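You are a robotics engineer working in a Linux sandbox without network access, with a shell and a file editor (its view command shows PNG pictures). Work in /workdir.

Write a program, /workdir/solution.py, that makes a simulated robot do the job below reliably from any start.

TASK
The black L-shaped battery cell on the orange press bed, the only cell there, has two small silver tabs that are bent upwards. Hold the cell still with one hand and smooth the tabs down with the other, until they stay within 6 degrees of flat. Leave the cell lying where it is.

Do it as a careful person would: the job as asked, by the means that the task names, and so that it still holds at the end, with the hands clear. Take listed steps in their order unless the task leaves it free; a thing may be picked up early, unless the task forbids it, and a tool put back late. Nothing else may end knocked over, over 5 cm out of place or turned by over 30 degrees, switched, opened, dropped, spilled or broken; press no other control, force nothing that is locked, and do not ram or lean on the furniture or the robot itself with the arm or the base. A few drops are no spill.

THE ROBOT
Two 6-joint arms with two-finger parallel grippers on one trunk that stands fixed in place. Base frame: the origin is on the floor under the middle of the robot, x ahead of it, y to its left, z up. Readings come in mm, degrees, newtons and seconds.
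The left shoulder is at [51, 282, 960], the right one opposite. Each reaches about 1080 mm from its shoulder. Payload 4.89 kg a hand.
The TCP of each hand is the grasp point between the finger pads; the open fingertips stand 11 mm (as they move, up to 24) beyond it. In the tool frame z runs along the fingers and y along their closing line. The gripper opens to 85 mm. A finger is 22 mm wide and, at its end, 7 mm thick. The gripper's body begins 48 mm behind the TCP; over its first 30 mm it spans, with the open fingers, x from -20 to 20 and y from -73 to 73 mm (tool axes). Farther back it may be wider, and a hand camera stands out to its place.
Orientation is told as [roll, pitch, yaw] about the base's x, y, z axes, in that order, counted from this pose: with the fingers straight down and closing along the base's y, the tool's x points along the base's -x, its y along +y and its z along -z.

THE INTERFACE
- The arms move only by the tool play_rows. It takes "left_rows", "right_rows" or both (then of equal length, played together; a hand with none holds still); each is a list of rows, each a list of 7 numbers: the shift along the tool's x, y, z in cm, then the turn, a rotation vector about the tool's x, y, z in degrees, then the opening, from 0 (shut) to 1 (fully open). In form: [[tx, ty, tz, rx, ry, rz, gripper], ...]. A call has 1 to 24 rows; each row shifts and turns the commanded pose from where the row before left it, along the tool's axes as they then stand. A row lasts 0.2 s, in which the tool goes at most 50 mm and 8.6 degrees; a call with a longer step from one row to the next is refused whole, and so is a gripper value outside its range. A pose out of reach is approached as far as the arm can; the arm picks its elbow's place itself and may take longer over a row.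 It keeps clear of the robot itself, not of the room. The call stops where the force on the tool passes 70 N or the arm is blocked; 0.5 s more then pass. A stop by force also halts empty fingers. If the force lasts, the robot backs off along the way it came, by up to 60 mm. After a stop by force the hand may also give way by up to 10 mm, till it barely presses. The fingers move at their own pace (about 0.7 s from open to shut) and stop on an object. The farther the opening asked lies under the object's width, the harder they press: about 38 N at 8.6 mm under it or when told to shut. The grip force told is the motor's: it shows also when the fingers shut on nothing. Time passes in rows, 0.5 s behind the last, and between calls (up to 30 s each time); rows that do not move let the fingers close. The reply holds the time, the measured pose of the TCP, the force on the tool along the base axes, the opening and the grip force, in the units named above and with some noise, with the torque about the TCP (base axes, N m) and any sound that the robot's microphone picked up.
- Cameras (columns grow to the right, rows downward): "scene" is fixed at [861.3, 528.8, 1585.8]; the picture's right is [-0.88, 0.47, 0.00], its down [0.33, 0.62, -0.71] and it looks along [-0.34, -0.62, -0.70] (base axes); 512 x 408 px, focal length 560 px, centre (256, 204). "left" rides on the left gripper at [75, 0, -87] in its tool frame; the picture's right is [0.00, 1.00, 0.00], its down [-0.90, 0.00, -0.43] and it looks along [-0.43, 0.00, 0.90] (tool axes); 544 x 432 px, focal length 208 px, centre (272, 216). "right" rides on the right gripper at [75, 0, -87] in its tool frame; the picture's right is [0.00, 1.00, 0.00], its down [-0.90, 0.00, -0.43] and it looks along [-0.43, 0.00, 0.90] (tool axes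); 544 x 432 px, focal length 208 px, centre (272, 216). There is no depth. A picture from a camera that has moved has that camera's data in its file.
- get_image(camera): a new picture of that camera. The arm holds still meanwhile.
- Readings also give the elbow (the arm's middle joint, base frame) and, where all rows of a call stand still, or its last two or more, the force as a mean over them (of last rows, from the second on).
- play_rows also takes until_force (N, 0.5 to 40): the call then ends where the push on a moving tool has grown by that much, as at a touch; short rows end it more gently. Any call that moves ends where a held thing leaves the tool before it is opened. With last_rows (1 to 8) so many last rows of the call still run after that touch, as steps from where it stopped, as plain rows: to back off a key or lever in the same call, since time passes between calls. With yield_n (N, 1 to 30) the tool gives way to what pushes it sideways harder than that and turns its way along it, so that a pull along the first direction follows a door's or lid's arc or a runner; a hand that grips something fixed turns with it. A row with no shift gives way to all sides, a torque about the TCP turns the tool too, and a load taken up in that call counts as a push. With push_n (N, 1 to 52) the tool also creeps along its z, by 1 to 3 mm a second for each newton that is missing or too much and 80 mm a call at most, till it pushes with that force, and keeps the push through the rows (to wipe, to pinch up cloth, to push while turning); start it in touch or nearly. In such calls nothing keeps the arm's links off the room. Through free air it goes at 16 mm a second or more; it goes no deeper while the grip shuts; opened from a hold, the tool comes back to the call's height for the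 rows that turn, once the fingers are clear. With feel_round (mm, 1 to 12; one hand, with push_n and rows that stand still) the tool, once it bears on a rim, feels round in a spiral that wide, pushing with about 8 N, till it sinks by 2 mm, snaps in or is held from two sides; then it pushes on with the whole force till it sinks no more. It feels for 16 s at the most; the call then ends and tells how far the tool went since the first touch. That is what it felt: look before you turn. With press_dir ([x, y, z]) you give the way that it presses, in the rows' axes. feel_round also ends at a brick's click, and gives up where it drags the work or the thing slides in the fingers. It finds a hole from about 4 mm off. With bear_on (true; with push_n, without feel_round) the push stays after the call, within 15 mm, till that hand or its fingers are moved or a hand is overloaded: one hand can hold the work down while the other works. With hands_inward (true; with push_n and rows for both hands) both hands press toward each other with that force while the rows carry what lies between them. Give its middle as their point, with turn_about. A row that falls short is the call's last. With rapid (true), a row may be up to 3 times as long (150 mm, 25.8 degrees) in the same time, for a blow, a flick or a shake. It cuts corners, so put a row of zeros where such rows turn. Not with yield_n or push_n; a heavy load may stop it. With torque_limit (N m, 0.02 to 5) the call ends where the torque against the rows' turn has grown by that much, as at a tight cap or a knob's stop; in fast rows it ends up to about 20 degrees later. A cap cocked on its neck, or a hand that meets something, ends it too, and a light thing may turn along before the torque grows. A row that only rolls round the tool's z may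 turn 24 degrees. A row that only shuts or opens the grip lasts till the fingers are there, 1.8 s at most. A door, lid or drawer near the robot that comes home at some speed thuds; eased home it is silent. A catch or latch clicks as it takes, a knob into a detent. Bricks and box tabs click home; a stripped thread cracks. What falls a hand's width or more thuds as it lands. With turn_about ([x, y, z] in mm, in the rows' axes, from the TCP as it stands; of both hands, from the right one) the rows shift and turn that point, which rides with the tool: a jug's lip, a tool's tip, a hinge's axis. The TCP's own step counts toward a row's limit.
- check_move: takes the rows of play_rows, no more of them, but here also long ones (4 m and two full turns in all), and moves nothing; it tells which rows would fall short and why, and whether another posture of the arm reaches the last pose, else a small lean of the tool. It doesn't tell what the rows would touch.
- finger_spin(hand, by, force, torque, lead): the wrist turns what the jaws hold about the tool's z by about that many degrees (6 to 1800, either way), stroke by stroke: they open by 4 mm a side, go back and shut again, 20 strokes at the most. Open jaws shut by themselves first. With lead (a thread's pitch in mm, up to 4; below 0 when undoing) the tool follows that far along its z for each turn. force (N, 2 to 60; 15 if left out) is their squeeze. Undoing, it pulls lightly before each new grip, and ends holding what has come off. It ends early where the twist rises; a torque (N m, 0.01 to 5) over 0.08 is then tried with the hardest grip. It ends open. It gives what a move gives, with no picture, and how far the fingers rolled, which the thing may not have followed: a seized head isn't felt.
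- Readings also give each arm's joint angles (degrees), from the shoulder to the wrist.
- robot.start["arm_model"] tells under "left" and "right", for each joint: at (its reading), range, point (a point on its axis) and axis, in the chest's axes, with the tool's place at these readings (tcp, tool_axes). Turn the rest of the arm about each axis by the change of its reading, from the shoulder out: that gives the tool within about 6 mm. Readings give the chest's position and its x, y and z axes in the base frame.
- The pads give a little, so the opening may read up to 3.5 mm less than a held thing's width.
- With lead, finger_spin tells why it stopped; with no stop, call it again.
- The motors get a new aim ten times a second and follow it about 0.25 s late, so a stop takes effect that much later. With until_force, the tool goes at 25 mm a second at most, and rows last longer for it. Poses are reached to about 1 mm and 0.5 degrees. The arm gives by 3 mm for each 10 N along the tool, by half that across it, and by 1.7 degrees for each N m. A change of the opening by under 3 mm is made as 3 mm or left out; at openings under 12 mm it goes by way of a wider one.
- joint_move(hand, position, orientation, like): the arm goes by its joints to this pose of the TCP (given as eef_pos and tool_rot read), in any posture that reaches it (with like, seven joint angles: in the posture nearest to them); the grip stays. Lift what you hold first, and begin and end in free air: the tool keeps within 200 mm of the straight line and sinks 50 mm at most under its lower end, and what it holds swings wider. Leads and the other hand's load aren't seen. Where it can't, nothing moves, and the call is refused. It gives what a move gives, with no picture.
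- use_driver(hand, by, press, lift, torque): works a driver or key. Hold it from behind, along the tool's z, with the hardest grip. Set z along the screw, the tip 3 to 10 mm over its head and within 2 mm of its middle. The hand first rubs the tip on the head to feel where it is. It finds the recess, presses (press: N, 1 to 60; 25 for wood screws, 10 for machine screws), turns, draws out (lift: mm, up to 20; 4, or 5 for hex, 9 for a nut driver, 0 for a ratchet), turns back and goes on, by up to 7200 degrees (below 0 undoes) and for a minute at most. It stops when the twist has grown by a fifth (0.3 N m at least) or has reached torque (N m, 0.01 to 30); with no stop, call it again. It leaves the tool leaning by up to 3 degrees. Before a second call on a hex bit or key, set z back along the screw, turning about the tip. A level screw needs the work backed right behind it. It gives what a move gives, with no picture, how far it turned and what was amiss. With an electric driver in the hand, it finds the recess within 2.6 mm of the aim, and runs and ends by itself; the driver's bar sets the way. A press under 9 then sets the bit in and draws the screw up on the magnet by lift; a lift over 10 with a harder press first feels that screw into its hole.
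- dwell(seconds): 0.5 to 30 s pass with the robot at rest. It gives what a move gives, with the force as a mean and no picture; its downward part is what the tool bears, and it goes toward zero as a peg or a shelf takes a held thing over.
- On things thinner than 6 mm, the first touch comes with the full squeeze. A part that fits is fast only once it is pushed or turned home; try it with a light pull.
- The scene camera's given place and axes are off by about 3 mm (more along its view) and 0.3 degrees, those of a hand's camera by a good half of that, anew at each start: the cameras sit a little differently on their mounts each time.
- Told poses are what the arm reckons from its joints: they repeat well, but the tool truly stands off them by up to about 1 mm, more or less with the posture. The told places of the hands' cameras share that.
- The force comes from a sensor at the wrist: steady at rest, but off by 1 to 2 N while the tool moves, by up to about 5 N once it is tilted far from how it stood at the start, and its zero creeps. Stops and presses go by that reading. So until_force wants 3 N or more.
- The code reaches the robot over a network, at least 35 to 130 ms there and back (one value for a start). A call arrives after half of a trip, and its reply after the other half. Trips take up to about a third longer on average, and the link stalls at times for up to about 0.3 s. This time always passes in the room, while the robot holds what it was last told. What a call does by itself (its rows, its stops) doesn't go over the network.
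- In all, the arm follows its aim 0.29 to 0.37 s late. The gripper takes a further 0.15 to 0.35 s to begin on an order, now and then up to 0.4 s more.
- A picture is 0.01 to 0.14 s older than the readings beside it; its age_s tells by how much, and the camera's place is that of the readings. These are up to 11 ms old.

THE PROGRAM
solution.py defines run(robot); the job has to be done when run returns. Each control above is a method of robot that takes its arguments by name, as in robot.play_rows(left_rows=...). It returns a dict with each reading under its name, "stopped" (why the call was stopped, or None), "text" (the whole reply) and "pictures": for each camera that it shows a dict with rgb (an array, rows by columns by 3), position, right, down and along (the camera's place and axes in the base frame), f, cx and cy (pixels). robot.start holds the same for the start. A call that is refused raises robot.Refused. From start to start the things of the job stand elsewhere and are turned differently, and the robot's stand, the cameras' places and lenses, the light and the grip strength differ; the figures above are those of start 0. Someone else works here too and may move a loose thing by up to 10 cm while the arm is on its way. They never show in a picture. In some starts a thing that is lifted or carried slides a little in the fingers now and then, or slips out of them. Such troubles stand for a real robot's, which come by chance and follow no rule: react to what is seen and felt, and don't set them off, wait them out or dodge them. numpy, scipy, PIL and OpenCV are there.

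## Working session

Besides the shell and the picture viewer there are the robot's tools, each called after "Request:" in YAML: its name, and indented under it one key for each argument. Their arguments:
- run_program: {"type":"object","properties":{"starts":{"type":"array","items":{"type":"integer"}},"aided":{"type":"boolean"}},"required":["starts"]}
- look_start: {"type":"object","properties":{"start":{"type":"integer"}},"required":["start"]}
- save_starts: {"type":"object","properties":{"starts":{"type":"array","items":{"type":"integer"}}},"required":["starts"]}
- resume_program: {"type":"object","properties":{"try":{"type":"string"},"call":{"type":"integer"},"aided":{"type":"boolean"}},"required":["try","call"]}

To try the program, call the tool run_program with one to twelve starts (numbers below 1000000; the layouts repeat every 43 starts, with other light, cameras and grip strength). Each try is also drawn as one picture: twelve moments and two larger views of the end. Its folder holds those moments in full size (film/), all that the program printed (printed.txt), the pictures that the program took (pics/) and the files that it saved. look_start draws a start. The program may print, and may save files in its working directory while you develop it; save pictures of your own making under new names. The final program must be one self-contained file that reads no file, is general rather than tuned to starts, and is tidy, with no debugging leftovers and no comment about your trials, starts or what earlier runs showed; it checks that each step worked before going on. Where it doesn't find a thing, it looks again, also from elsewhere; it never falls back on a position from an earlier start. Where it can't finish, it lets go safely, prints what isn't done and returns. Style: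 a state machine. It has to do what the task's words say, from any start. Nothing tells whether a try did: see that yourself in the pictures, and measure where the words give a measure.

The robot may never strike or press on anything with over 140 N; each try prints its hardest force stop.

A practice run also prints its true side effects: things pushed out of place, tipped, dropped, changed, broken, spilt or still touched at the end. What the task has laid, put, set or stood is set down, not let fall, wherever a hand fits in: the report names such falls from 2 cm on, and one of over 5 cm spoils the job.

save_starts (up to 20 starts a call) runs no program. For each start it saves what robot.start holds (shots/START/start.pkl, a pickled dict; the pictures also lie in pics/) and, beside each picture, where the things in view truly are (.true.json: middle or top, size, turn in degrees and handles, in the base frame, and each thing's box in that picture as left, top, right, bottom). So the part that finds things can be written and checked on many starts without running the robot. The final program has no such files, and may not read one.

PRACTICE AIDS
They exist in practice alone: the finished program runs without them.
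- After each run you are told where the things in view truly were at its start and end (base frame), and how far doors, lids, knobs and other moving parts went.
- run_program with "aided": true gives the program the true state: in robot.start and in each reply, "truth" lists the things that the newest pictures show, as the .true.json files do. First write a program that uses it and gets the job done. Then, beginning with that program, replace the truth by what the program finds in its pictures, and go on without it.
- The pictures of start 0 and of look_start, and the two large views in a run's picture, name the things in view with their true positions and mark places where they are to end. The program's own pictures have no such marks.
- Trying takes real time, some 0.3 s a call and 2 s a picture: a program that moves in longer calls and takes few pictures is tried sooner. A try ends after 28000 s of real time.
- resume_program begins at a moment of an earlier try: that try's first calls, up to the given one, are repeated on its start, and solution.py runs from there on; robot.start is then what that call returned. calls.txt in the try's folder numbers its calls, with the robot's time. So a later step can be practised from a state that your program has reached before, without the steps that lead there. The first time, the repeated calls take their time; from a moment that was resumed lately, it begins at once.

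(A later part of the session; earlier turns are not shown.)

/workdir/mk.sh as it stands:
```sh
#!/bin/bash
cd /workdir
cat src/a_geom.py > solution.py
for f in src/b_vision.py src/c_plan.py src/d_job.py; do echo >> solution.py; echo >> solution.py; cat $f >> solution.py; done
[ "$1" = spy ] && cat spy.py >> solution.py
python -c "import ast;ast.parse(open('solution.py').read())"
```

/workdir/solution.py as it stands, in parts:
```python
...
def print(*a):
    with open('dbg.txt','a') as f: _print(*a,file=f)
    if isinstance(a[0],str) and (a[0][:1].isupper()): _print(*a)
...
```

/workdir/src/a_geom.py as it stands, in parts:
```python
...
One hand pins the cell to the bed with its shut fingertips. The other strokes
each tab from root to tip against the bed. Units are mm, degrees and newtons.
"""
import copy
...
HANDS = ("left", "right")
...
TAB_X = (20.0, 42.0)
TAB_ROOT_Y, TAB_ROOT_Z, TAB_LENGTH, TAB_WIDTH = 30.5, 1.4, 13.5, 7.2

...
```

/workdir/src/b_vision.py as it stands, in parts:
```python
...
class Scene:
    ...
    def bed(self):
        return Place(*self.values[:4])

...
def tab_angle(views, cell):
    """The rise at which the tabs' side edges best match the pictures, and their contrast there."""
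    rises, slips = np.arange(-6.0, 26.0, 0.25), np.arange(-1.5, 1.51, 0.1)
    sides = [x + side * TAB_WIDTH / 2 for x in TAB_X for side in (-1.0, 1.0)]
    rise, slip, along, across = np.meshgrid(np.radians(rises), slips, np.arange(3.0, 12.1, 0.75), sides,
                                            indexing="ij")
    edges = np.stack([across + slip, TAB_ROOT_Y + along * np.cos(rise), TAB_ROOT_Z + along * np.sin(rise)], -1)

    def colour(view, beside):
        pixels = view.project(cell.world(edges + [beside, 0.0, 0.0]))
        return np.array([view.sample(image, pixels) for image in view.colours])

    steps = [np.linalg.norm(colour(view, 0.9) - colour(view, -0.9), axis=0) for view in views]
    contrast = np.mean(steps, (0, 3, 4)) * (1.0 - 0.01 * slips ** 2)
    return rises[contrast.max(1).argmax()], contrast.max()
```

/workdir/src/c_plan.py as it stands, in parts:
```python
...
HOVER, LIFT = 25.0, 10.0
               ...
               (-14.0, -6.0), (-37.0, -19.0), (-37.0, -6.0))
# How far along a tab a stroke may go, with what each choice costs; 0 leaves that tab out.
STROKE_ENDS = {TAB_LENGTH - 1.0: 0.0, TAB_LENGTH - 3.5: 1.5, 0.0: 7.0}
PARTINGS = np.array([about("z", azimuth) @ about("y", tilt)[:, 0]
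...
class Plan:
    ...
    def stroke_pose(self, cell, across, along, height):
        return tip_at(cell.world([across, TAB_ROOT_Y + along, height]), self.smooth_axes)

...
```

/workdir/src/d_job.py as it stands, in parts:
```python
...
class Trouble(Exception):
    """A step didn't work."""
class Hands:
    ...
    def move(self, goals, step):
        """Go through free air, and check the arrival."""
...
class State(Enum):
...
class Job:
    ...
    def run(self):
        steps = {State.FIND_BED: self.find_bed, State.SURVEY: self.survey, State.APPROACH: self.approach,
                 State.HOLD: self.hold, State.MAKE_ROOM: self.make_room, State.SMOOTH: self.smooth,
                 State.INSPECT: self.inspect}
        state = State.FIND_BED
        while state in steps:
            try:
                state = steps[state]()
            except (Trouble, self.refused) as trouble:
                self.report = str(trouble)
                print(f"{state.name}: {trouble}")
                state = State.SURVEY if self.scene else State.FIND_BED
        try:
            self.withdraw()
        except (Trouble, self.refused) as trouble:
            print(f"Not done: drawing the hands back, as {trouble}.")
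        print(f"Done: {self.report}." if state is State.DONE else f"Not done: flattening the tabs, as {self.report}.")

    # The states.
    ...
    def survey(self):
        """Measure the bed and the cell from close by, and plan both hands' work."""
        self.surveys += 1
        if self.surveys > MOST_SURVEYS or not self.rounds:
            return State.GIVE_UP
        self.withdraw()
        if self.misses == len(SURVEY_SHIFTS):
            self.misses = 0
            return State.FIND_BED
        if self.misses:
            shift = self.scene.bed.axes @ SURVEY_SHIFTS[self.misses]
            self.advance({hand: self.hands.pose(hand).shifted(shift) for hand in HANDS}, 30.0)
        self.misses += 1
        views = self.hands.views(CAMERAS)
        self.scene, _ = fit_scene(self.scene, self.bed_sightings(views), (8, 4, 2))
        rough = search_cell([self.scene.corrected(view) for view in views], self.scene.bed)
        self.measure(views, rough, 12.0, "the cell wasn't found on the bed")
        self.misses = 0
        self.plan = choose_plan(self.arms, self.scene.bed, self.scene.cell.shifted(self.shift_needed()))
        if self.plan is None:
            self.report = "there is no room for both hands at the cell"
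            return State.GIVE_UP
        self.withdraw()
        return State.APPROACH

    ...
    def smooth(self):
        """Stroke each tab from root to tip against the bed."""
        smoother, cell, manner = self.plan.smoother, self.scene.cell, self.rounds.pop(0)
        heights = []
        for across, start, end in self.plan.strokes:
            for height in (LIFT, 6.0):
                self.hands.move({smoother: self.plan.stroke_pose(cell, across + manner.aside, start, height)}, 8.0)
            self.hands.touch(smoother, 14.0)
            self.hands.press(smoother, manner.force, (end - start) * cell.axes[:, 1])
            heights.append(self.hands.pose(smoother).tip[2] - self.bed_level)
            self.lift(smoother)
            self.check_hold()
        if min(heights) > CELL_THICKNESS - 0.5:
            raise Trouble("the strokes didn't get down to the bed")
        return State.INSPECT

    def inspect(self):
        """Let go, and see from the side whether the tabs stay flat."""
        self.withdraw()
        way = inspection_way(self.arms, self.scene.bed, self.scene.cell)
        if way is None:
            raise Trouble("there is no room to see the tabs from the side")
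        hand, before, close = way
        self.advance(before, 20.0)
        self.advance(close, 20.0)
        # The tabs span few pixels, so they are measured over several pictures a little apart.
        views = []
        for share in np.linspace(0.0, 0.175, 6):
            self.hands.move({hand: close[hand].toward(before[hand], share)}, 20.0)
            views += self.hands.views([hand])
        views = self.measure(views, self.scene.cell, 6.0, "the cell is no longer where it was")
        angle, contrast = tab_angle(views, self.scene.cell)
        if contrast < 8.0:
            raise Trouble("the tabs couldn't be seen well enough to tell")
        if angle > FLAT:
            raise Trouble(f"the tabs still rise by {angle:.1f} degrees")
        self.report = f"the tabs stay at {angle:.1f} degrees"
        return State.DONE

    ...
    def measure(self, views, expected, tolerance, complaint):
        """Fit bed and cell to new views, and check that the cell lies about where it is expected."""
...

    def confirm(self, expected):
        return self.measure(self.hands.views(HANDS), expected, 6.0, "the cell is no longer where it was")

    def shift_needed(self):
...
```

```bash
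cd /workdir; python - <<'E'
def sub(f,a,b):
    t=open(f).read(); assert t.count(a)==1,(f,a,t.count(a)); open(f,'w').write(t.replace(a,b))
V='src/b_vision.py'; A='src/a_geom.py'; P='src/c_plan.py'; J='src/d_job.py'
sub(A,"30.5, 1.4, 13.5, 7.2","30.5, 1.3, 13.5, 7.2")
sub(A,'''each tab from root to tip against the bed. Units are mm, degrees and newtons.
''','''each tab from root to tip against the bed. Then both let go, and a hand camera
measures the tabs from the side. Units are mm, degrees and newtons.
''')
sub(V,'''    edges = np.stack([across + slip, TAB_ROOT_Y + along * np.cos(rise), TAB_ROOT_Z + along * np.sin(rise)], -1)
''','''    edges = np.stack([across + slip, TAB_ROOT_Y + along * np.cos(rise),
                      TAB_ROOT_Z + along * np.sin(rise)], -1)
''')
sub(V,'''    rises, slips = np.arange(-6.0, 26.0, 0.25), np.arange(-1.5, 1.51, 0.1)
''','''    # A sideways slip is searched too, so that an error in the cell's place isn't taken for a rise.
    rises, slips = np.arange(-6.0, 26.0, 0.25), np.arange(-1.5, 1.51, 0.1)
''')
sub(P,'''# How far along a tab a stroke may go, with what each choice costs; 0 leaves that tab out.
''','''# How far along a tab a stroke may go, with what each choice costs. The two tabs bend as one,
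# so where the fingers have no room at one of them it may be left out (0).
''')
sub(J,'''        print(f"Done: {self.report}." if state is State.DONE else f"Not done: flattening the tabs, as {self.report}.")
''','''        if state is State.DONE:
            print(f"Done: {self.report}.")
        else:
            print(f"Not done: flattening the tabs, as {self.report}.")
''')
sub(J,'''            for height in (LIFT, 6.0):
                self.hands.move({smoother: self.plan.stroke_pose(cell, across + manner.aside, start, height)}, 8.0)
''','''            for height in (LIFT, 6.0):
                over_root = self.plan.stroke_pose(cell, across + manner.aside, start, height)
                self.hands.move({smoother: over_root}, 8.0)
''')
sub(J,'''        if self.plan is None:
            self.report = "there is no room for both hands at the cell"
            return State.GIVE_UP
''','''        if self.plan is None:
            raise Trouble("there is no room for both hands at the cell")
''')
sub(J,'''        views = self.measure(views, self.scene.cell, 6.0, "the cell is no longer where it was")
        angle, contrast = tab_angle(views, self.scene.cell)
''','''        views = self.confirm(self.scene.cell, views)
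        angle, contrast = tab_angle(views, self.scene.cell)
''')
sub(J,'''    def confirm(self, expected):
        return self.measure(self.hands.views(HANDS), expected, 6.0, "the cell is no longer where it was")
''','''    def confirm(self, expected, views=None):
        views = views or self.hands.views(HANDS)
        return self.measure(views, expected, 6.0, "the cell is no longer where it was")
''')
E
./mk.sh; python - <<'E'
import ast,re,collections
t=open('solution.py').read(); tree=ast.parse(t)
names=set()
for n in ast.walk(tree):
    if isinstance(n,(ast.FunctionDef,ast.ClassDef)): names.add(n.name)
    elif isinstance(n,ast.Name) and isinstance(n.ctx,ast.Store): names.add(n.id)
    elif isinstance(n,ast.Attribute) and isinstance(n.ctx,ast.Store): names.add(n.attr)
    elif isinstance(n,ast.alias): names.add((n.asname or n.name).split('.')[0])
    elif isinstance(n,ast.arg): names.add(n.arg)
print([n for n in names if len(re.findall(r'\b'+n+r'\b',t))<2])
print(max(map(len,t.split('\n'))), t.count('\n'))
E
grep -n "print\|open(\|truth\|pickle" solution.py; sed -n '/^class Job/,$p' solution.py
```

```text
[]
109 1002
829:                print(f"{state.name}: {trouble}")
834:            print(f"Not done: drawing the hands back, as {trouble}.")
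836:            print(f"Done: {self.report}.")
838:            print(f"Not done: flattening the tabs, as {self.report}.")
904:        print(f"A tab lies over the fence; easing the cell off it by {np.linalg.norm(shift):.0f} mm.")
class Job:
    """Each state's method does its step, checks it, and gives the next state."""

    def __init__(self, robot):
        self.hands, self.refused = Hands(robot), robot.Refused
        self.arms = {hand: Arm(robot.start, hand) for hand in HANDS}
        self.scene = self.plan = self.bed_level = None
        self.bed_views = []
        self.way_in = []  # the stations that the hands went through beyond the survey poses
        self.lookouts, self.rounds = list(LOOKOUTS), list(ROUNDS)
        self.surveys = self.misses = 0
        self.report = ""

    def run(self):
        steps = {State.FIND_BED: self.find_bed, State.SURVEY: self.survey, State.APPROACH: self.approach,
                 State.HOLD: self.hold, State.MAKE_ROOM: self.make_room, State.SMOOTH: self.smooth,
                 State.INSPECT: self.inspect}
        state = State.FIND_BED
        while state in steps:
            try:
                state = steps[state]()
            except (Trouble, self.refused) as trouble:
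                self.report = str(trouble)
                print(f"{state.name}: {trouble}")
                state = State.SURVEY if self.scene else State.FIND_BED
        try:
            self.withdraw()
        except (Trouble, self.refused) as trouble:
            print(f"Not done: drawing the hands back, as {trouble}.")
        if state is State.DONE:
            print(f"Done: {self.report}.")
        else:
            print(f"Not done: flattening the tabs, as {self.report}.")

    # The states.

    def find_bed(self):
        """Look for the bed from the next lookout."""
        if not self.lookouts:
            return State.GIVE_UP
        self.scene = None
        self.hands.move(lookout_poses(*self.lookouts.pop(0)), 30.0)
        self.bed_views = self.hands.views(CAMERAS)
        rough, agreement = search_bed(self.bed_views)
        scene, counts = fit_scene(Scene.around(rough), self.bed_sightings(), (16, 10, 5, 3, 2))
        if agreement < 0.5 or agreeing_share(counts) < 0.4:
            raise Trouble("the orange bed wasn't found")
        self.scene = scene
        return State.SURVEY

    def survey(self):
        """Measure the bed and the cell from close by, and plan both hands' work."""
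        self.surveys += 1
        if self.surveys > MOST_SURVEYS or not self.rounds:
            return State.GIVE_UP
        self.withdraw()
        if self.misses == len(SURVEY_SHIFTS):
            self.misses = 0
            return State.FIND_BED
        if self.misses:
            shift = self.scene.bed.axes @ SURVEY_SHIFTS[self.misses]
            self.advance({hand: self.hands.pose(hand).shifted(shift) for hand in HANDS}, 30.0)
        self.misses += 1
        views = self.hands.views(CAMERAS)
        self.scene, _ = fit_scene(self.scene, self.bed_sightings(views), (8, 4, 2))
        rough = search_cell([self.scene.corrected(view) for view in views], self.scene.bed)
        self.measure(views, rough, 12.0, "the cell wasn't found on the bed")
        self.misses = 0
        self.plan = choose_plan(self.arms, self.scene.bed, self.scene.cell.shifted(self.shift_needed()))
        if self.plan is None:
            raise Trouble("there is no room for both hands at the cell")
        self.withdraw()
        return State.APPROACH

    def approach(self):
        """Bring both hands over the cell, making sure on the way that it still lies there."""
        self.advance(standoff(self.scene.bed, self.plan.hover_poses(self.scene.cell)), 30.0)
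        self.confirm(self.scene.cell)
        self.advance(self.plan.hover_poses(self.scene.cell), 15.0)
        self.confirm(self.scene.cell)
        return State.HOLD

    def hold(self):
        """Pin the cell to the bed."""
        holder, cell = self.plan.holder, self.scene.cell
        self.hands.move({holder: self.plan.hold_pose(cell, 6.0)}, 8.0)
        self.hands.touch(holder, 14.0)
        self.bed_level = self.hands.pose(holder).tip[2] - CELL_THICKNESS
        if abs(self.bed_level - cell.z) > 4.0:
            raise Trouble("the holding hand didn't meet the cell's top")
        self.hands.press(holder, HOLD_FORCE, bear_on=True)
        self.check_hold()
        self.confirm(cell)
        return State.MAKE_ROOM if self.shift_needed().any() else State.SMOOTH

    def make_room(self):
        """A tab that lies over the fence can't go flat: ease the cell just far enough off it."""
        shift = self.shift_needed()
        print(f"A tab lies over the fence; easing the cell off it by {np.linalg.norm(shift):.0f} mm.")
        self.hands.press(self.plan.holder, HOLD_FORCE, shift, bear_on=True)
        self.check_hold()
        self.confirm(self.scene.cell.shifted(shift))
        return State.SMOOTH

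    def smooth(self):
        """Stroke each tab from root to tip against the bed."""
        smoother, cell, manner = self.plan.smoother, self.scene.cell, self.rounds.pop(0)
        heights = []
        for across, start, end in self.plan.strokes:
            for height in (LIFT, 6.0):
                over_root = self.plan.stroke_pose(cell, across + manner.aside, start, height)
                self.hands.move({smoother: over_root}, 8.0)
            self.hands.touch(smoother, 14.0)
            self.hands.press(smoother, manner.force, (end - start) * cell.axes[:, 1])
            heights.append(self.hands.pose(smoother).tip[2] - self.bed_level)
            self.lift(smoother)
            self.check_hold()
        if min(heights) > CELL_THICKNESS - 0.5:
            raise Trouble("the strokes didn't get down to the bed")
        return State.INSPECT

    def inspect(self):
        """Let go, and see from the side whether the tabs stay flat."""
        self.withdraw()
        way = inspection_way(self.arms, self.scene.bed, self.scene.cell)
        if way is None:
            raise Trouble("there is no room to see the tabs from the side")
        hand, before, close = way
        self.advance(before, 20.0)
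        self.advance(close, 20.0)
        # The tabs span few pixels, so they are measured over several pictures a little apart.
        views = []
        for share in np.linspace(0.0, 0.175, 6):
            self.hands.move({hand: close[hand].toward(before[hand], share)}, 20.0)
            views += self.hands.views([hand])
        views = self.confirm(self.scene.cell, views)
        angle, contrast = tab_angle(views, self.scene.cell)
        if contrast < 8.0:
            raise Trouble("the tabs couldn't be seen well enough to tell")
        if angle > FLAT:
            raise Trouble(f"the tabs still rise by {angle:.1f} degrees")
        self.report = f"the tabs stay at {angle:.1f} degrees"
        return State.DONE

    # Looking.

    def bed_sightings(self, views=()):
        return [(view, bed_edges) for view in (*self.bed_views, *views)]

    def measure(self, views, expected, tolerance, complaint):
        """Fit bed and cell to new views, and check that the cell lies about where it is expected."""
        sightings = self.bed_sightings(views) + [(view, cell_edges) for view in views]
        scene, counts = fit_scene(self.scene.with_cell(expected), sightings, (6, 3, 2, 2))
        corrected = [scene.corrected(view) for view in views]
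        if (agreeing_share(counts[-len(views):]) < 0.5 or bare_share(corrected, scene) > 0.03
                or scene.cell.distance_to(expected) > tolerance):
            raise Trouble(complaint)
        self.scene, self.bed_views = scene, (self.bed_views + views)[-12:]
        return corrected

    def confirm(self, expected, views=None):
        views = views or self.hands.views(HANDS)
        return self.measure(views, expected, 6.0, "the cell is no longer where it was")

    def shift_needed(self):
        return shift_off_fence(self.scene.bed, self.scene.cell, self.rounds[0].fence_gap)

    # Moving and feeling.

    def check_hold(self):
        if self.hands.load(self.plan.holder) < HOLD_FORCE / 2:
            raise Trouble("the holding hand lost its pressure on the cell")

    def advance(self, poses, step):
        self.way_in.append({hand: self.hands.pose(hand) for hand in HANDS})
        self.hands.move(poses, step)

    def lift(self, hand):
        """Raise a hand straight up, if it is down at the cell."""
        if self.hands.pose(hand).tip[2] < self.scene.bed.z + LIFT:
            self.hands.play({hand: self.hands.pose(hand).shifted((LIFT + 4.0) * UP)}, 5.0)

    def withdraw(self):
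        """Lift off, the smoothing hand first, and go back the way the hands came."""
        if self.scene is None:
            return
        if self.plan:
            self.lift(self.plan.smoother)
            self.lift(self.plan.holder)
        while self.way_in:
            self.hands.move(self.way_in[-1], 20.0)
            self.way_in.pop()
        self.hands.move(survey_poses(self.scene.bed), 30.0)


def run(robot):
    Job(robot).run()
```

Request:
run_program:
  starts: [4301,4304,4305,4307,4308,4309,4317,4320,4326,4328,4329,4332]

```text
start 4301: the program ran to its end; ended at 77 s after 55 calls; force stops 0; side effects: none; picture: runs/020_start4301/film.png
truly, at the start (base frame, mm): battery cell middle [862.0, 55.0, 877.0], turned 94.0 degrees; cell tabs middle [823.0, 83.0, 878.0], turned to 18.0 degrees (shut 0.0, open 20.0); battery cell middle [730.0, 249.0, 862.0], turned -89.0 degrees; green press button middle [768.0, -60.0, 836.0], slid to -0.0 (shut 0.0, open 3.0); battery cell middle [727.0, 372.0, 862.0], turned -89.0 degrees; press power switch middle [748.0, -70.0, 789.0], turned to 22.0 degrees (shut -22.0, open 22.0); cell tabs middle [764.0, 343.0, 863.0], turned to 17.4 degrees (shut 0.0, open 20.0); cell tabs middle [768.0, 219.0, 863.0], turned to 12.7 degrees (shut 0.0, open 20.0); counter reset button middle [771.0, -8.0, 836.0], slid to -0.0 (shut 0.0, open 2.0); digital caliper middle [793.0, -390.0, 763.0], turned -167.0 degrees; caliper thumb wheel middle [839.0, -384.0, 766.0], turned to 38.2 degrees (shut 0.0, open 360.0); 4 mm hex key middle [887.0, -257.0, 762.0], turned 33.0 degrees; caliper slider middle [883.0, -386.0, 769.0], slid to 4.0 (shut 0.0, open 190.0); cell tray middle [826.0, 313.0, 861.0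], turned -89.0 degrees; battery cell middle [826.0, 375.0, 862.0], turned -88.0 degrees; cell tray middle [826.0, 313.0, 852.0], turned -89.0 degrees
truly, at the end (base frame, mm): battery cell middle [862.0, 55.0, 877.0], turned 94.0 degrees; cell tabs middle [823.0, 83.0, 877.0], turned to 4.6 degrees (shut 0.0, open 20.0); cell tabs middle [768.0, 219.0, 863.0], turned to 12.7 degrees (shut 0.0, open 20.0); battery cell middle [730.0, 249.0, 862.0], turned -89.0 degrees; green press button middle [768.0, -60.0, 836.0], slid to -0.0 (shut 0.0, open 3.0); counter reset button middle [771.0, -8.0, 836.0], slid to -0.0 (shut 0.0, open 2.0); press ram middle [929.0, 0.0, 931.0], slid to 0.0 (shut 0.0, open 10.0); press power switch middle [748.0, -70.0, 789.0], turned to 22.0 degrees (shut -22.0, open 22.0); cell tray middle [826.0, 313.0, 861.0], turned -89.0 degrees; cell tray middle [826.0, 313.0, 852.0], turned -89.0 degrees; battery cell middle [928.0, 253.0, 862.0], turned -89.0 degrees; cell tray middle [826.0, 313.0, 842.0], turned -89.0 degrees; battery cell middle [727.0, 372.0, 862.0], turned -89.0 degrees; cell tray middle [826.0, 313.0, 833.0], turned -89.0 degrees; cell tray middle [826.0, 313.0, 823.0], turned -89.0 degrees; battery cell middle [826.0, 375.0, 862.0], turned -88.0 degrees
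truly, parts that move: cell tabs turns from 0 (shut) to 20 (open) degrees: 18 at the start, -4 to 18 on the way, 4.6 at the end; green press button slides from 0 (shut) to 3 (open) mm: -0 at the start, -0 to -0 on the way, -0 at the end; press power switch turns from -22 (shut) to 22 (open) degrees: 22 at the start, 22 to 22 on the way, 22 at the end; cell tabs turns from 0 (shut) to 20 (open) degrees: 17.4 at the start, 17.4 to 17.4 on the way, 17.4 at the end; cell tabs turns from 0 (shut) to 20 (open) degrees: 12.7 at the start, 12.7 to 12.7 on the way, 12.7 at the end; counter reset button slides from 0 (shut) to 2 (open) mm: -0 at the start, -0 to -0 on the way, -0 at the end; caliper thumb wheel turns from 0 (shut) to 360 (open) degrees: 38.2 at the start, 38.2 to 38.2 on the way, 38.2 at the end; caliper slider slides from 0 (shut) to 190 (open) mm: 4 at the start, 4 to 4 on the way, 4 at the end
Done: the tabs stay at 3.8 degrees.

start 4304: the program ran to its end; ended at 71 s after 54 calls; force stops 0; side effects: none; picture: runs/020_start4304/film.png
truly, at the start (base frame, mm): battery cell middle [749.0, 31.0, 877.0], turned -32.0 degrees; cell tabs middle [795.0, 47.0, 878.0], turned to 18.0 degrees (shut 0.0, open 20.0); battery cell middle [680.0, 249.0, 862.0], turned -89.0 degrees; cell tabs middle [718.0, 219.0, 863.0], turned to 12.7 degrees (shut 0.0, open 20.0); battery cell middle [677.0, 372.0, 862.0], turned -89.0 degrees; cell tabs middle [714.0, 343.0, 863.0], turned to 17.4 degrees (shut 0.0, open 20.0); green press button middle [718.0, -60.0, 836.0], slid to -0.0 (shut 0.0, open 3.0); cell tray middle [776.0, 313.0, 861.0], turned -89.0 degrees; cell tray middle [776.0, 313.0, 852.0], turned -89.0 degrees; battery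 cell middle [776.0, 375.0, 862.0], turned -88.0 degrees; cell tray middle [776.0, 313.0, 842.0], turned -89.0 degrees; cell tray middle [776.0, 313.0, 833.0], turned -89.0 degrees; cell tabs middle [813.0, 345.0, 863.0], turned to 17.4 degrees (shut 0.0, open 20.0); cell tray middle [776.0, 313.0, 823.0], turned -89.0 degrees; cell tray middle [776.0, 313.0, 814.0], turned -89.0 degrees; battery cell middle [878.0, 253.0, 862.0], turned -89.0 degrees
truly, at the end (base frame, mm): battery cell middle [749.0, 31.0, 877.0], turned -32.0 degrees; cell tabs middle [795.0, 47.0, 877.0], turned to 4.6 degrees (shut 0.0, open 20.0); cell tabs middle [718.0, 219.0, 863.0], turned to 12.7 degrees (shut 0.0, open 20.0); battery cell middle [680.0, 249.0, 862.0], turned -89.0 degrees; green press button middle [718.0, -60.0, 836.0], slid to -0.0 (shut 0.0, open 3.0); counter reset button middle [721.0, -8.0, 836.0], slid to -0.0 (shut 0.0, open 2.0); press ram middle [879.0, 0.0, 931.0], slid to 0.0 (shut 0.0, open 10.0); press power switch middle [698.0, -70.0, 789.0], turned to 22.0 degrees (shut -22.0, open 22.0); cell tray middle [776.0, 313.0, 861.0], turned -89.0 degrees; cell tray middle [776.0, 313.0, 852.0], turned -89.0 degrees; battery cell middle [878.0, 253.0, 862.0], turned -89.0 degrees; cell tray middle [776.0, 313.0, 842.0], turned -89.0 degrees; battery cell middle [677.0, 372.0, 862.0], turned -89.0 degrees; cell tray middle [776.0, 313.0, 833.0], turned -89.0 degrees; cell tray middle [776.0, 313.0, 823.0], turned -89.0 degrees; battery cell middle [776.0, 375.0, 862.0], turned -88.0 degrees
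truly, parts that move: cell tabs turns from 0 (shut) to 20 (open) degrees: 18 at the start, 18 to 18 on the way, 18 at the end; cell tabs turns from 0 (shut) to 20 (open) degrees: 12.7 at the start, 12.7 to 12.7 on the way, 12.7 at the end; cell tabs turns from 0 (shut) to 20 (open) degrees: 17.4 at the start, 17.4 to 17.4 on the way, 17.4 at the end; green press button slides from 0 (shut) to 3 (open) mm: -0 at the start, -0 to -0 on the way, -0 at the end; cell tabs turns from 0 (shut) to 20 (open) degrees: 17.4 at the start, 17.4 to 17.4 on the way, 17.4 at the end; cell tabs turns from 0 (shut) to 20 (open) degrees: 18 at the start, -4 to 18 on the way, 4.6 at the end; press ram slides from 0 (shut) to 10 (open) mm: 0 at the start, 0 to 0 on the way, 0 at the end; press power switch turns from -22 (shut) to 22 (open) degrees: 22 at the start, 22 to 22 on the way, 22 at the end
Done: the tabs stay at 4.2 degrees.

start 4305: the program ran to its end; ended at 63 s after 48 calls; force stops 0; side effects: none; picture: runs/020_start4305/film.png
truly, at the start (base frame, mm): battery cell middle [584.0, 11.0, 877.0], turned -68.0 degrees; cell tabs middle [630.0, -4.0, 878.0], turned to 18.0 degrees (shut 0.0, open 20.0); press ram middle [679.0, -50.0, 931.0], slid to 0.0 (shut 0.0, open 10.0); green press button middle [518.0, -110.0, 836.0], slid to -0.0 (shut 0.0, open 3.0); counter reset button middle [521.0, -58.0, 836.0], slid to -0.0 (shut 0.0, open 2.0); battery cell middle [480.0, 199.0, 862.0], turned -89.0 degrees; cell tabs middle [514.0, 293.0, 863.0], turned to 17.4 degrees (shut 0.0, open 20.0); cell tabs middle [518.0, 169.0, 863.0], turned to 12.7 degrees (shut 0.0, open 20.0); cell tray middle [576.0, 263.0, 861.0], turned -89.0 degrees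; battery cell middle [477.0, 323.0, 862.0], turned -88.0 degrees; battery cell middle [575.0, 325.0, 862.0], turned -88.0 degrees; cell tray middle [576.0, 263.0, 852.0], turned -89.0 degrees; press power switch middle [498.0, -120.0, 789.0], turned to 22.0 degrees (shut -22.0, open 22.0); cell tabs middle [613.0, 295.0, 863.0], turned to 17.4 degrees (shut 0.0, open 20.0); cell tray middle [576.0, 263.0, 842.0], turned -89.0 degrees; cell tray middle [576.0, 263.0, 833.0], turned -89.0 degrees
truly, at the end (base frame, mm): battery cell middle [584.0, 11.0, 877.0], turned -68.0 degrees; cell tabs middle [630.0, -3.0, 877.0], turned to 4.6 degrees (shut 0.0, open 20.0); cell tabs middle [518.0, 169.0, 863.0], turned to 12.7 degrees (shut 0.0, open 20.0); battery cell middle [480.0, 199.0, 862.0], turned -89.0 degrees; green press button middle [518.0, -110.0, 836.0], slid to -0.0 (shut 0.0, open 3.0); counter reset button middle [521.0, -58.0, 836.0], slid to -0.0 (shut 0.0, open 2.0); press ram middle [679.0, -50.0, 931.0], slid to 0.0 (shut 0.0, open 10.0); press power switch middle [498.0, -120.0, 789.0], turned to 22.0 degrees (shut -22.0, open 22.0); cell tray middle [576.0, 263.0, 861.0], turned -89.0 degrees; cell tabs middle [514.0, 293.0, 863.0], turned to 17.4 degrees (shut 0.0, open 20.0); cell tray middle [576.0, 263.0, 852.0], turned -89.0 degrees; battery cell middle [677.0, 203.0, 862.0], turned -89.0 degrees; cell tray middle [576.0, 263.0, 842.0], turned -89.0 degrees; battery cell middle [477.0, 323.0, 862.0], turned -88.0 degrees; cell tray middle [576.0, 263.0, 833.0], turned -89.0 degrees; cell tray middle [576.0, 263.0, 823.0], turned -89.0 degrees
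truly, parts that move: cell tabs turns from 0 (shut) to 20 (open) degrees: 18 at the start, -4 to 18 on the way, 4.6 at the end; press ram slides from 0 (shut) to 10 (open) mm: 0 at the start, 0 to 0 on the way, 0 at the end; green press button slides from 0 (shut) to 3 (open) mm: -0 at the start, -0 to -0 on the way, -0 at the end; counter reset button slides from 0 (shut) to 2 (open) mm: -0 at the start, -0 to -0 on the way, -0 at the end; cell tabs turns from 0 (shut) to 20 (open) degrees: 17.4 at the start, 17.4 to 17.4 on the way, 17.4 at the end; cell tabs turns from 0 (shut) to 20 (open) degrees: 12.7 at the start, 12.7 to 12.7 on the way, 12.7 at the end; press power switch turns from -22 (shut) to 22 (open) degrees: 22 at the start, 22 to 22 on the way, 22 at the end; cell tabs turns from 0 (shut) to 20 (open) degrees: 17.4 at the start, 17.4 to 17.4 on the way, 17.4 at the end
Done: the tabs stay at 4.0 degrees.

start 4307: the program ran to its end; ended at 71 s after 54 calls; force stops 0; side effects: none; picture: runs/020_start4307/film.png
truly, at the start (base frame, mm): battery cell middle [770.0, 40.0, 877.0], turned -154.0 degrees; cell tabs middle [759.0, -7.0, 878.0], turned to 18.0 degrees (shut 0.0, open 20.0); battery cell middle [680.0, 249.0, 862.0], turned -89.0 degrees; cell tabs middle [718.0, 219.0, 863.0], turned to 12.7 degrees (shut 0.0, open 20.0); battery cell middle [677.0, 372.0, 862.0], turned -89.0 degrees; cell tabs middle [714.0, 343.0, 863.0], turned to 17.4 degrees (shut 0.0, open 20.0); cell tray middle [776.0, 313.0, 861.0], turned -89.0 degrees; cell tray middle [776.0, 313.0, 852.0], turned -89.0 degrees; cell tray middle [776.0, 313.0, 842.0], turned -89.0 degrees; battery cell middle [776.0, 375.0, 862.0], turned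 -88.0 degrees; cell tray middle [776.0, 313.0, 833.0], turned -89.0 degrees; green press button middle [718.0, -60.0, 836.0], slid to -0.0 (shut 0.0, open 3.0); cell tray middle [776.0, 313.0, 823.0], turned -89.0 degrees; cell tabs middle [813.0, 345.0, 863.0], turned to 17.4 degrees (shut 0.0, open 20.0); cell tray middle [776.0, 313.0, 814.0], turned -89.0 degrees; cell tray middle [776.0, 313.0, 804.0], turned -89.0 degrees
truly, at the end (base frame, mm): battery cell middle [770.0, 40.0, 877.0], turned -154.0 degrees; cell tabs middle [759.0, -7.0, 877.0], turned to 4.6 degrees (shut 0.0, open 20.0); cell tabs middle [718.0, 219.0, 863.0], turned to 12.7 degrees (shut 0.0, open 20.0); battery cell middle [680.0, 249.0, 862.0], turned -89.0 degrees; green press button middle [718.0, -60.0, 836.0], slid to -0.0 (shut 0.0, open 3.0); counter reset button middle [721.0, -8.0, 836.0], slid to -0.0 (shut 0.0, open 2.0); press ram middle [879.0, 0.0, 931.0], slid to 0.0 (shut 0.0, open 10.0); press power switch middle [698.0, -70.0, 789.0], turned to 22.0 degrees (shut -22.0, open 22.0); cell tray middle [776.0, 313.0, 861.0], turned -89.0 degrees; cell tray middle [776.0, 313.0, 852.0], turned -89.0 degrees; cell tray middle [776.0, 313.0, 842.0], turned -89.0 degrees; battery cell middle [878.0, 253.0, 862.0], turned -89.0 degrees; battery cell middle [677.0, 372.0, 862.0], turned -89.0 degrees; cell tray middle [776.0, 313.0, 833.0], turned -89.0 degrees; cell tray middle [776.0, 313.0, 823.0], turned -89.0 degrees; battery cell middle [776.0, 375.0, 862.0], turned -88.0 degrees
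truly, parts that move: cell tabs turns from 0 (shut) to 20 (open) degrees: 18 at the start, -4 to 18 on the way, 4.6 at the end; cell tabs turns from 0 (shut) to 20 (open) degrees: 12.7 at the start, 12.7 to 12.7 on the way, 12.7 at the end; cell tabs turns from 0 (shut) to 20 (open) degrees: 17.4 at the start, 17.4 to 17.4 on the way, 17.4 at the end; green press button slides from 0 (shut) to 3 (open) mm: -0 at the start, -0 to -0 on the way, -0 at the end; cell tabs turns from 0 (shut) to 20 (open) degrees: 17.4 at the start, 17.4 to 17.4 on the way, 17.4 at the end; cell tabs turns from 0 (shut) to 20 (open) degrees: 18 at the start, 18 to 18 on the way, 18 at the end; press ram slides from 0 (shut) to 10 (open) mm: 0 at the start, 0 to 0 on the way, 0 at the end; press power switch turns from -22 (shut) to 22 (open) degrees: 22 at the start, 22 to 22 on the way, 22 at the end
Done: the tabs stay at 3.5 degrees.

start 4308: the program ran to its end; ended at 73 s after 55 calls; force stops 0; side effects: none; picture: runs/020_start4308/film.png
truly, at the start (base frame, mm): battery cell middle [746.0, -9.0, 877.0], turned -73.0 degrees; cell tabs middle [790.0, -28.0, 878.0], turned to 18.0 degrees (shut 0.0, open 20.0); battery cell middle [680.0, 199.0, 862.0], turned -89.0 degrees; cell tabs middle [718.0, 169.0, 863.0], turned to 12.7 degrees (shut 0.0, open 20.0); green press button middle [718.0, -110.0, 836.0], slid to -0.0 (shut 0.0, open 3.0); battery cell middle [677.0, 322.0, 862.0], turned -89.0 degrees; cell tabs middle [714.0, 293.0, 863.0], turned to 17.4 degrees (shut 0.0, open 20.0); counter reset button middle [721.0, -58.0, 836.0], slid to -0.0 (shut 0.0, open 2.0); cell tray middle [776.0, 263.0, 861.0], turned -89.0 degrees; cell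 tray middle [776.0, 263.0, 852.0], turned -89.0 degrees; battery cell middle [776.0, 325.0, 862.0], turned -88.0 degrees; cell tray middle [776.0, 263.0, 842.0], turned -89.0 degrees; cell tray middle [776.0, 263.0, 833.0], turned -89.0 degrees; cell tray middle [776.0, 263.0, 823.0], turned -89.0 degrees; cell tabs middle [813.0, 295.0, 863.0], turned to 17.4 degrees (shut 0.0, open 20.0); cell tray middle [776.0, 263.0, 814.0], turned -89.0 degrees
truly, at the end (base frame, mm): battery cell middle [746.0, -9.0, 877.0], turned -73.0 degrees; cell tabs middle [790.0, -28.0, 877.0], turned to 4.6 degrees (shut 0.0, open 20.0); cell tabs middle [718.0, 169.0, 863.0], turned to 12.7 degrees (shut 0.0, open 20.0); battery cell middle [680.0, 199.0, 862.0], turned -89.0 degrees; green press button middle [718.0, -110.0, 836.0], slid to -0.0 (shut 0.0, open 3.0); counter reset button middle [721.0, -58.0, 836.0], slid to -0.0 (shut 0.0, open 2.0); press ram middle [879.0, -50.0, 931.0], slid to 0.0 (shut 0.0, open 10.0); press power switch middle [698.0, -120.0, 789.0], turned to 22.0 degrees (shut -22.0, open 22.0); cell tray middle [776.0, 263.0, 861.0], turned -89.0 degrees; cell tray middle [776.0, 263.0, 852.0], turned -89.0 degrees; battery cell middle [878.0, 203.0, 862.0], turned -89.0 degrees; cell tray middle [776.0, 263.0, 842.0], turned -89.0 degrees; battery cell middle [677.0, 322.0, 862.0], turned -89.0 degrees; cell tray middle [776.0, 263.0, 833.0], turned -89.0 degrees; cell tray middle [776.0, 263.0, 823.0], turned -89.0 degrees; battery cell middle [776.0, 325.0, 862.0], turned -88.0 degrees
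truly, parts that move: cell tabs turns from 0 (shut) to 20 (open) degrees: 18 at the start, -4 to 18 on the way, 4.6 at the end; cell tabs turns from 0 (shut) to 20 (open) degrees: 12.7 at the start, 12.7 to 12.7 on the way, 12.7 at the end; green press button slides from 0 (shut) to 3 (open) mm: -0 at the start, -0 to -0 on the way, -0 at the end; cell tabs turns from 0 (shut) to 20 (open) degrees: 17.4 at the start, 17.4 to 17.4 on the way, 17.4 at the end; counter reset button slides from 0 (shut) to 2 (open) mm: -0 at the start, -0 to -0 on the way, -0 at the end; cell tabs turns from 0 (shut) to 20 (open) degrees: 17.4 at the start, 17.4 to 17.4 on the way, 17.4 at the end; press ram slides from 0 (shut) to 10 (open) mm: 0 at the start, 0 to 0 on the way, 0 at the end; cell tabs turns from 0 (shut) to 20 (open) degrees: 16.5 at the start, 16.5 to 16.5 on the way, 16.5 at the end
Done: the tabs stay at 4.5 degrees.

start 4309: the program ran to its end; ended at 74 s after 55 calls; force stops 0; side effects: none; picture: runs/020_start4309/film.png
truly, at the start (base frame, mm): battery cell middle [764.0, -44.0, 877.0], turned -72.0 degrees; cell tabs middle [809.0, -62.0, 878.0], turned to 18.0 degrees (shut 0.0, open 20.0); battery cell middle [680.0, 149.0, 862.0], turned -89.0 degrees; battery cell middle [677.0, 273.0, 862.0], turned -88.0 degrees; cell tabs middle [714.0, 243.0, 863.0], turned to 17.4 degrees (shut 0.0, open 20.0); cell tabs middle [718.0, 119.0, 863.0], turned to 12.7 degrees (shut 0.0, open 20.0); cell tray middle [776.0, 213.0, 861.0], turned -89.0 degrees; battery cell middle [775.0, 275.0, 862.0], turned -88.0 degrees; cell tray middle [776.0, 213.0, 852.0], turned -89.0 degrees; cell tray middle [776.0, 213.0, 842.0], turned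 -89.0 degrees; cell tray middle [776.0, 213.0, 833.0], turned -89.0 degrees; cell tray middle [776.0, 213.0, 823.0], turned -89.0 degrees; cell tabs middle [813.0, 245.0, 863.0], turned to 17.4 degrees (shut 0.0, open 20.0); cell tray middle [776.0, 213.0, 814.0], turned -89.0 degrees; cell tray middle [776.0, 213.0, 804.0], turned -89.0 degrees; cell tray middle [776.0, 213.0, 795.0], turned -89.0 degrees
truly, at the end (base frame, mm): battery cell middle [764.0, -44.0, 877.0], turned -72.0 degrees; cell tabs middle [809.0, -62.0, 877.0], turned to 4.6 degrees (shut 0.0, open 20.0); cell tabs middle [718.0, 119.0, 863.0], turned to 12.7 degrees (shut 0.0, open 20.0); battery cell middle [680.0, 149.0, 862.0], turned -89.0 degrees; green press button middle [718.0, -160.0, 836.0], slid to -0.0 (shut 0.0, open 3.0); counter reset button middle [721.0, -108.0, 836.0], slid to -0.0 (shut 0.0, open 2.0); press ram middle [879.0, -100.0, 931.0], slid to 0.0 (shut 0.0, open 10.0); press power switch middle [698.0, -170.0, 789.0], turned to 22.0 degrees (shut -22.0, open 22.0); cell tray middle [776.0, 213.0, 861.0], turned -89.0 degrees; cell tray middle [776.0, 213.0, 852.0], turned -89.0 degrees; battery cell middle [877.0, 153.0, 862.0], turned -89.0 degrees; cell tray middle [776.0, 213.0, 842.0], turned -89.0 degrees; battery cell middle [677.0, 273.0, 862.0], turned -88.0 degrees; cell tray middle [776.0, 213.0, 833.0], turned -89.0 degrees; cell tray middle [776.0, 213.0, 823.0], turned -89.0 degrees; battery cell middle [775.0, 275.0, 862.0], turned -88.0 degrees
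truly, parts that move: cell tabs turns from 0 (shut) to 20 (open) degrees: 18 at the start, -4 to 18 on the way, 4.6 at the end; cell tabs turns from 0 (shut) to 20 (open) degrees: 17.4 at the start, 17.4 to 17.4 on the way, 17.4 at the end; cell tabs turns from 0 (shut) to 20 (open) degrees: 12.7 at the start, 12.7 to 12.7 on the way, 12.7 at the end; cell tabs turns from 0 (shut) to 20 (open) degrees: 17.4 at the start, 17.4 to 17.4 on the way, 17.4 at the end; green press button slides from 0 (shut) to 3 (open) mm: -0 at the start, -0 to -0 on the way, -0 at the end; press ram slides from 0 (shut) to 10 (open) mm: 0 at the start, 0 to 0 on the way, 0 at the end; press power switch turns from -22 (shut) to 22 (open) degrees: 22 at the start, 22 to 22 on the way, 22 at the end; counter reset button slides from 0 (shut) to 2 (open) mm: -0 at the start, -0 to -0 on the way, -0 at the end
Done: the tabs stay at 4.0 degrees.

start 4317: the program ran to its end; ended at 74 s after 55 calls; force stops 0; side effects: none; picture: runs/020_start4317/film.png
truly, at the start (base frame, mm): battery cell middle [771.0, -3.0, 877.0], turned -85.0 degrees; cell tabs middle [811.0, -31.0, 878.0], turned to 18.0 degrees (shut 0.0, open 20.0); battery cell middle [680.0, 199.0, 862.0], turned -89.0 degrees; cell tabs middle [718.0, 169.0, 863.0], turned to 12.7 degrees (shut 0.0, open 20.0); battery cell middle [677.0, 322.0, 862.0], turned -89.0 degrees; cell tabs middle [714.0, 293.0, 863.0], turned to 17.4 degrees (shut 0.0, open 20.0); green press button middle [718.0, -110.0, 836.0], slid to -0.0 (shut 0.0, open 3.0); counter reset button middle [721.0, -58.0, 836.0], slid to -0.0 (shut 0.0, open 2.0); cell tray middle [776.0, 263.0, 861.0], turned -89.0 degrees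; cell tray middle [776.0, 263.0, 852.0], turned -89.0 degrees; battery cell middle [776.0, 325.0, 862.0], turned -88.0 degrees; cell tray middle [776.0, 263.0, 842.0], turned -89.0 degrees; cell tray middle [776.0, 263.0, 833.0], turned -89.0 degrees; cell tray middle [776.0, 263.0, 823.0], turned -89.0 degrees; cell tray middle [776.0, 263.0, 814.0], turned -89.0 degrees; cell tray middle [776.0, 263.0, 804.0], turned -89.0 degrees
truly, at the end (base frame, mm): battery cell middle [771.0, -3.0, 877.0], turned -85.0 degrees; cell tabs middle [811.0, -31.0, 877.0], turned to 4.6 degrees (shut 0.0, open 20.0); cell tabs middle [718.0, 169.0, 863.0], turned to 12.7 degrees (shut 0.0, open 20.0); battery cell middle [680.0, 199.0, 862.0], turned -89.0 degrees; green press button middle [718.0, -110.0, 836.0], slid to -0.0 (shut 0.0, open 3.0); counter reset button middle [721.0, -58.0, 836.0], slid to -0.0 (shut 0.0, open 2.0); press ram middle [879.0, -50.0, 931.0], slid to 0.0 (shut 0.0, open 10.0); press power switch middle [698.0, -120.0, 789.0], turned to 22.0 degrees (shut -22.0, open 22.0); cell tray middle [776.0, 263.0, 861.0], turned -89.0 degrees; cell tray middle [776.0, 263.0, 852.0], turned -89.0 degrees; battery cell middle [878.0, 203.0, 862.0], turned -89.0 degrees; cell tray middle [776.0, 263.0, 842.0], turned -89.0 degrees; battery cell middle [677.0, 322.0, 862.0], turned -89.0 degrees; cell tray middle [776.0, 263.0, 833.0], turned -89.0 degrees; cell tray middle [776.0, 263.0, 823.0], turned -89.0 degrees; battery cell middle [776.0, 325.0, 862.0], turned -88.0 degrees
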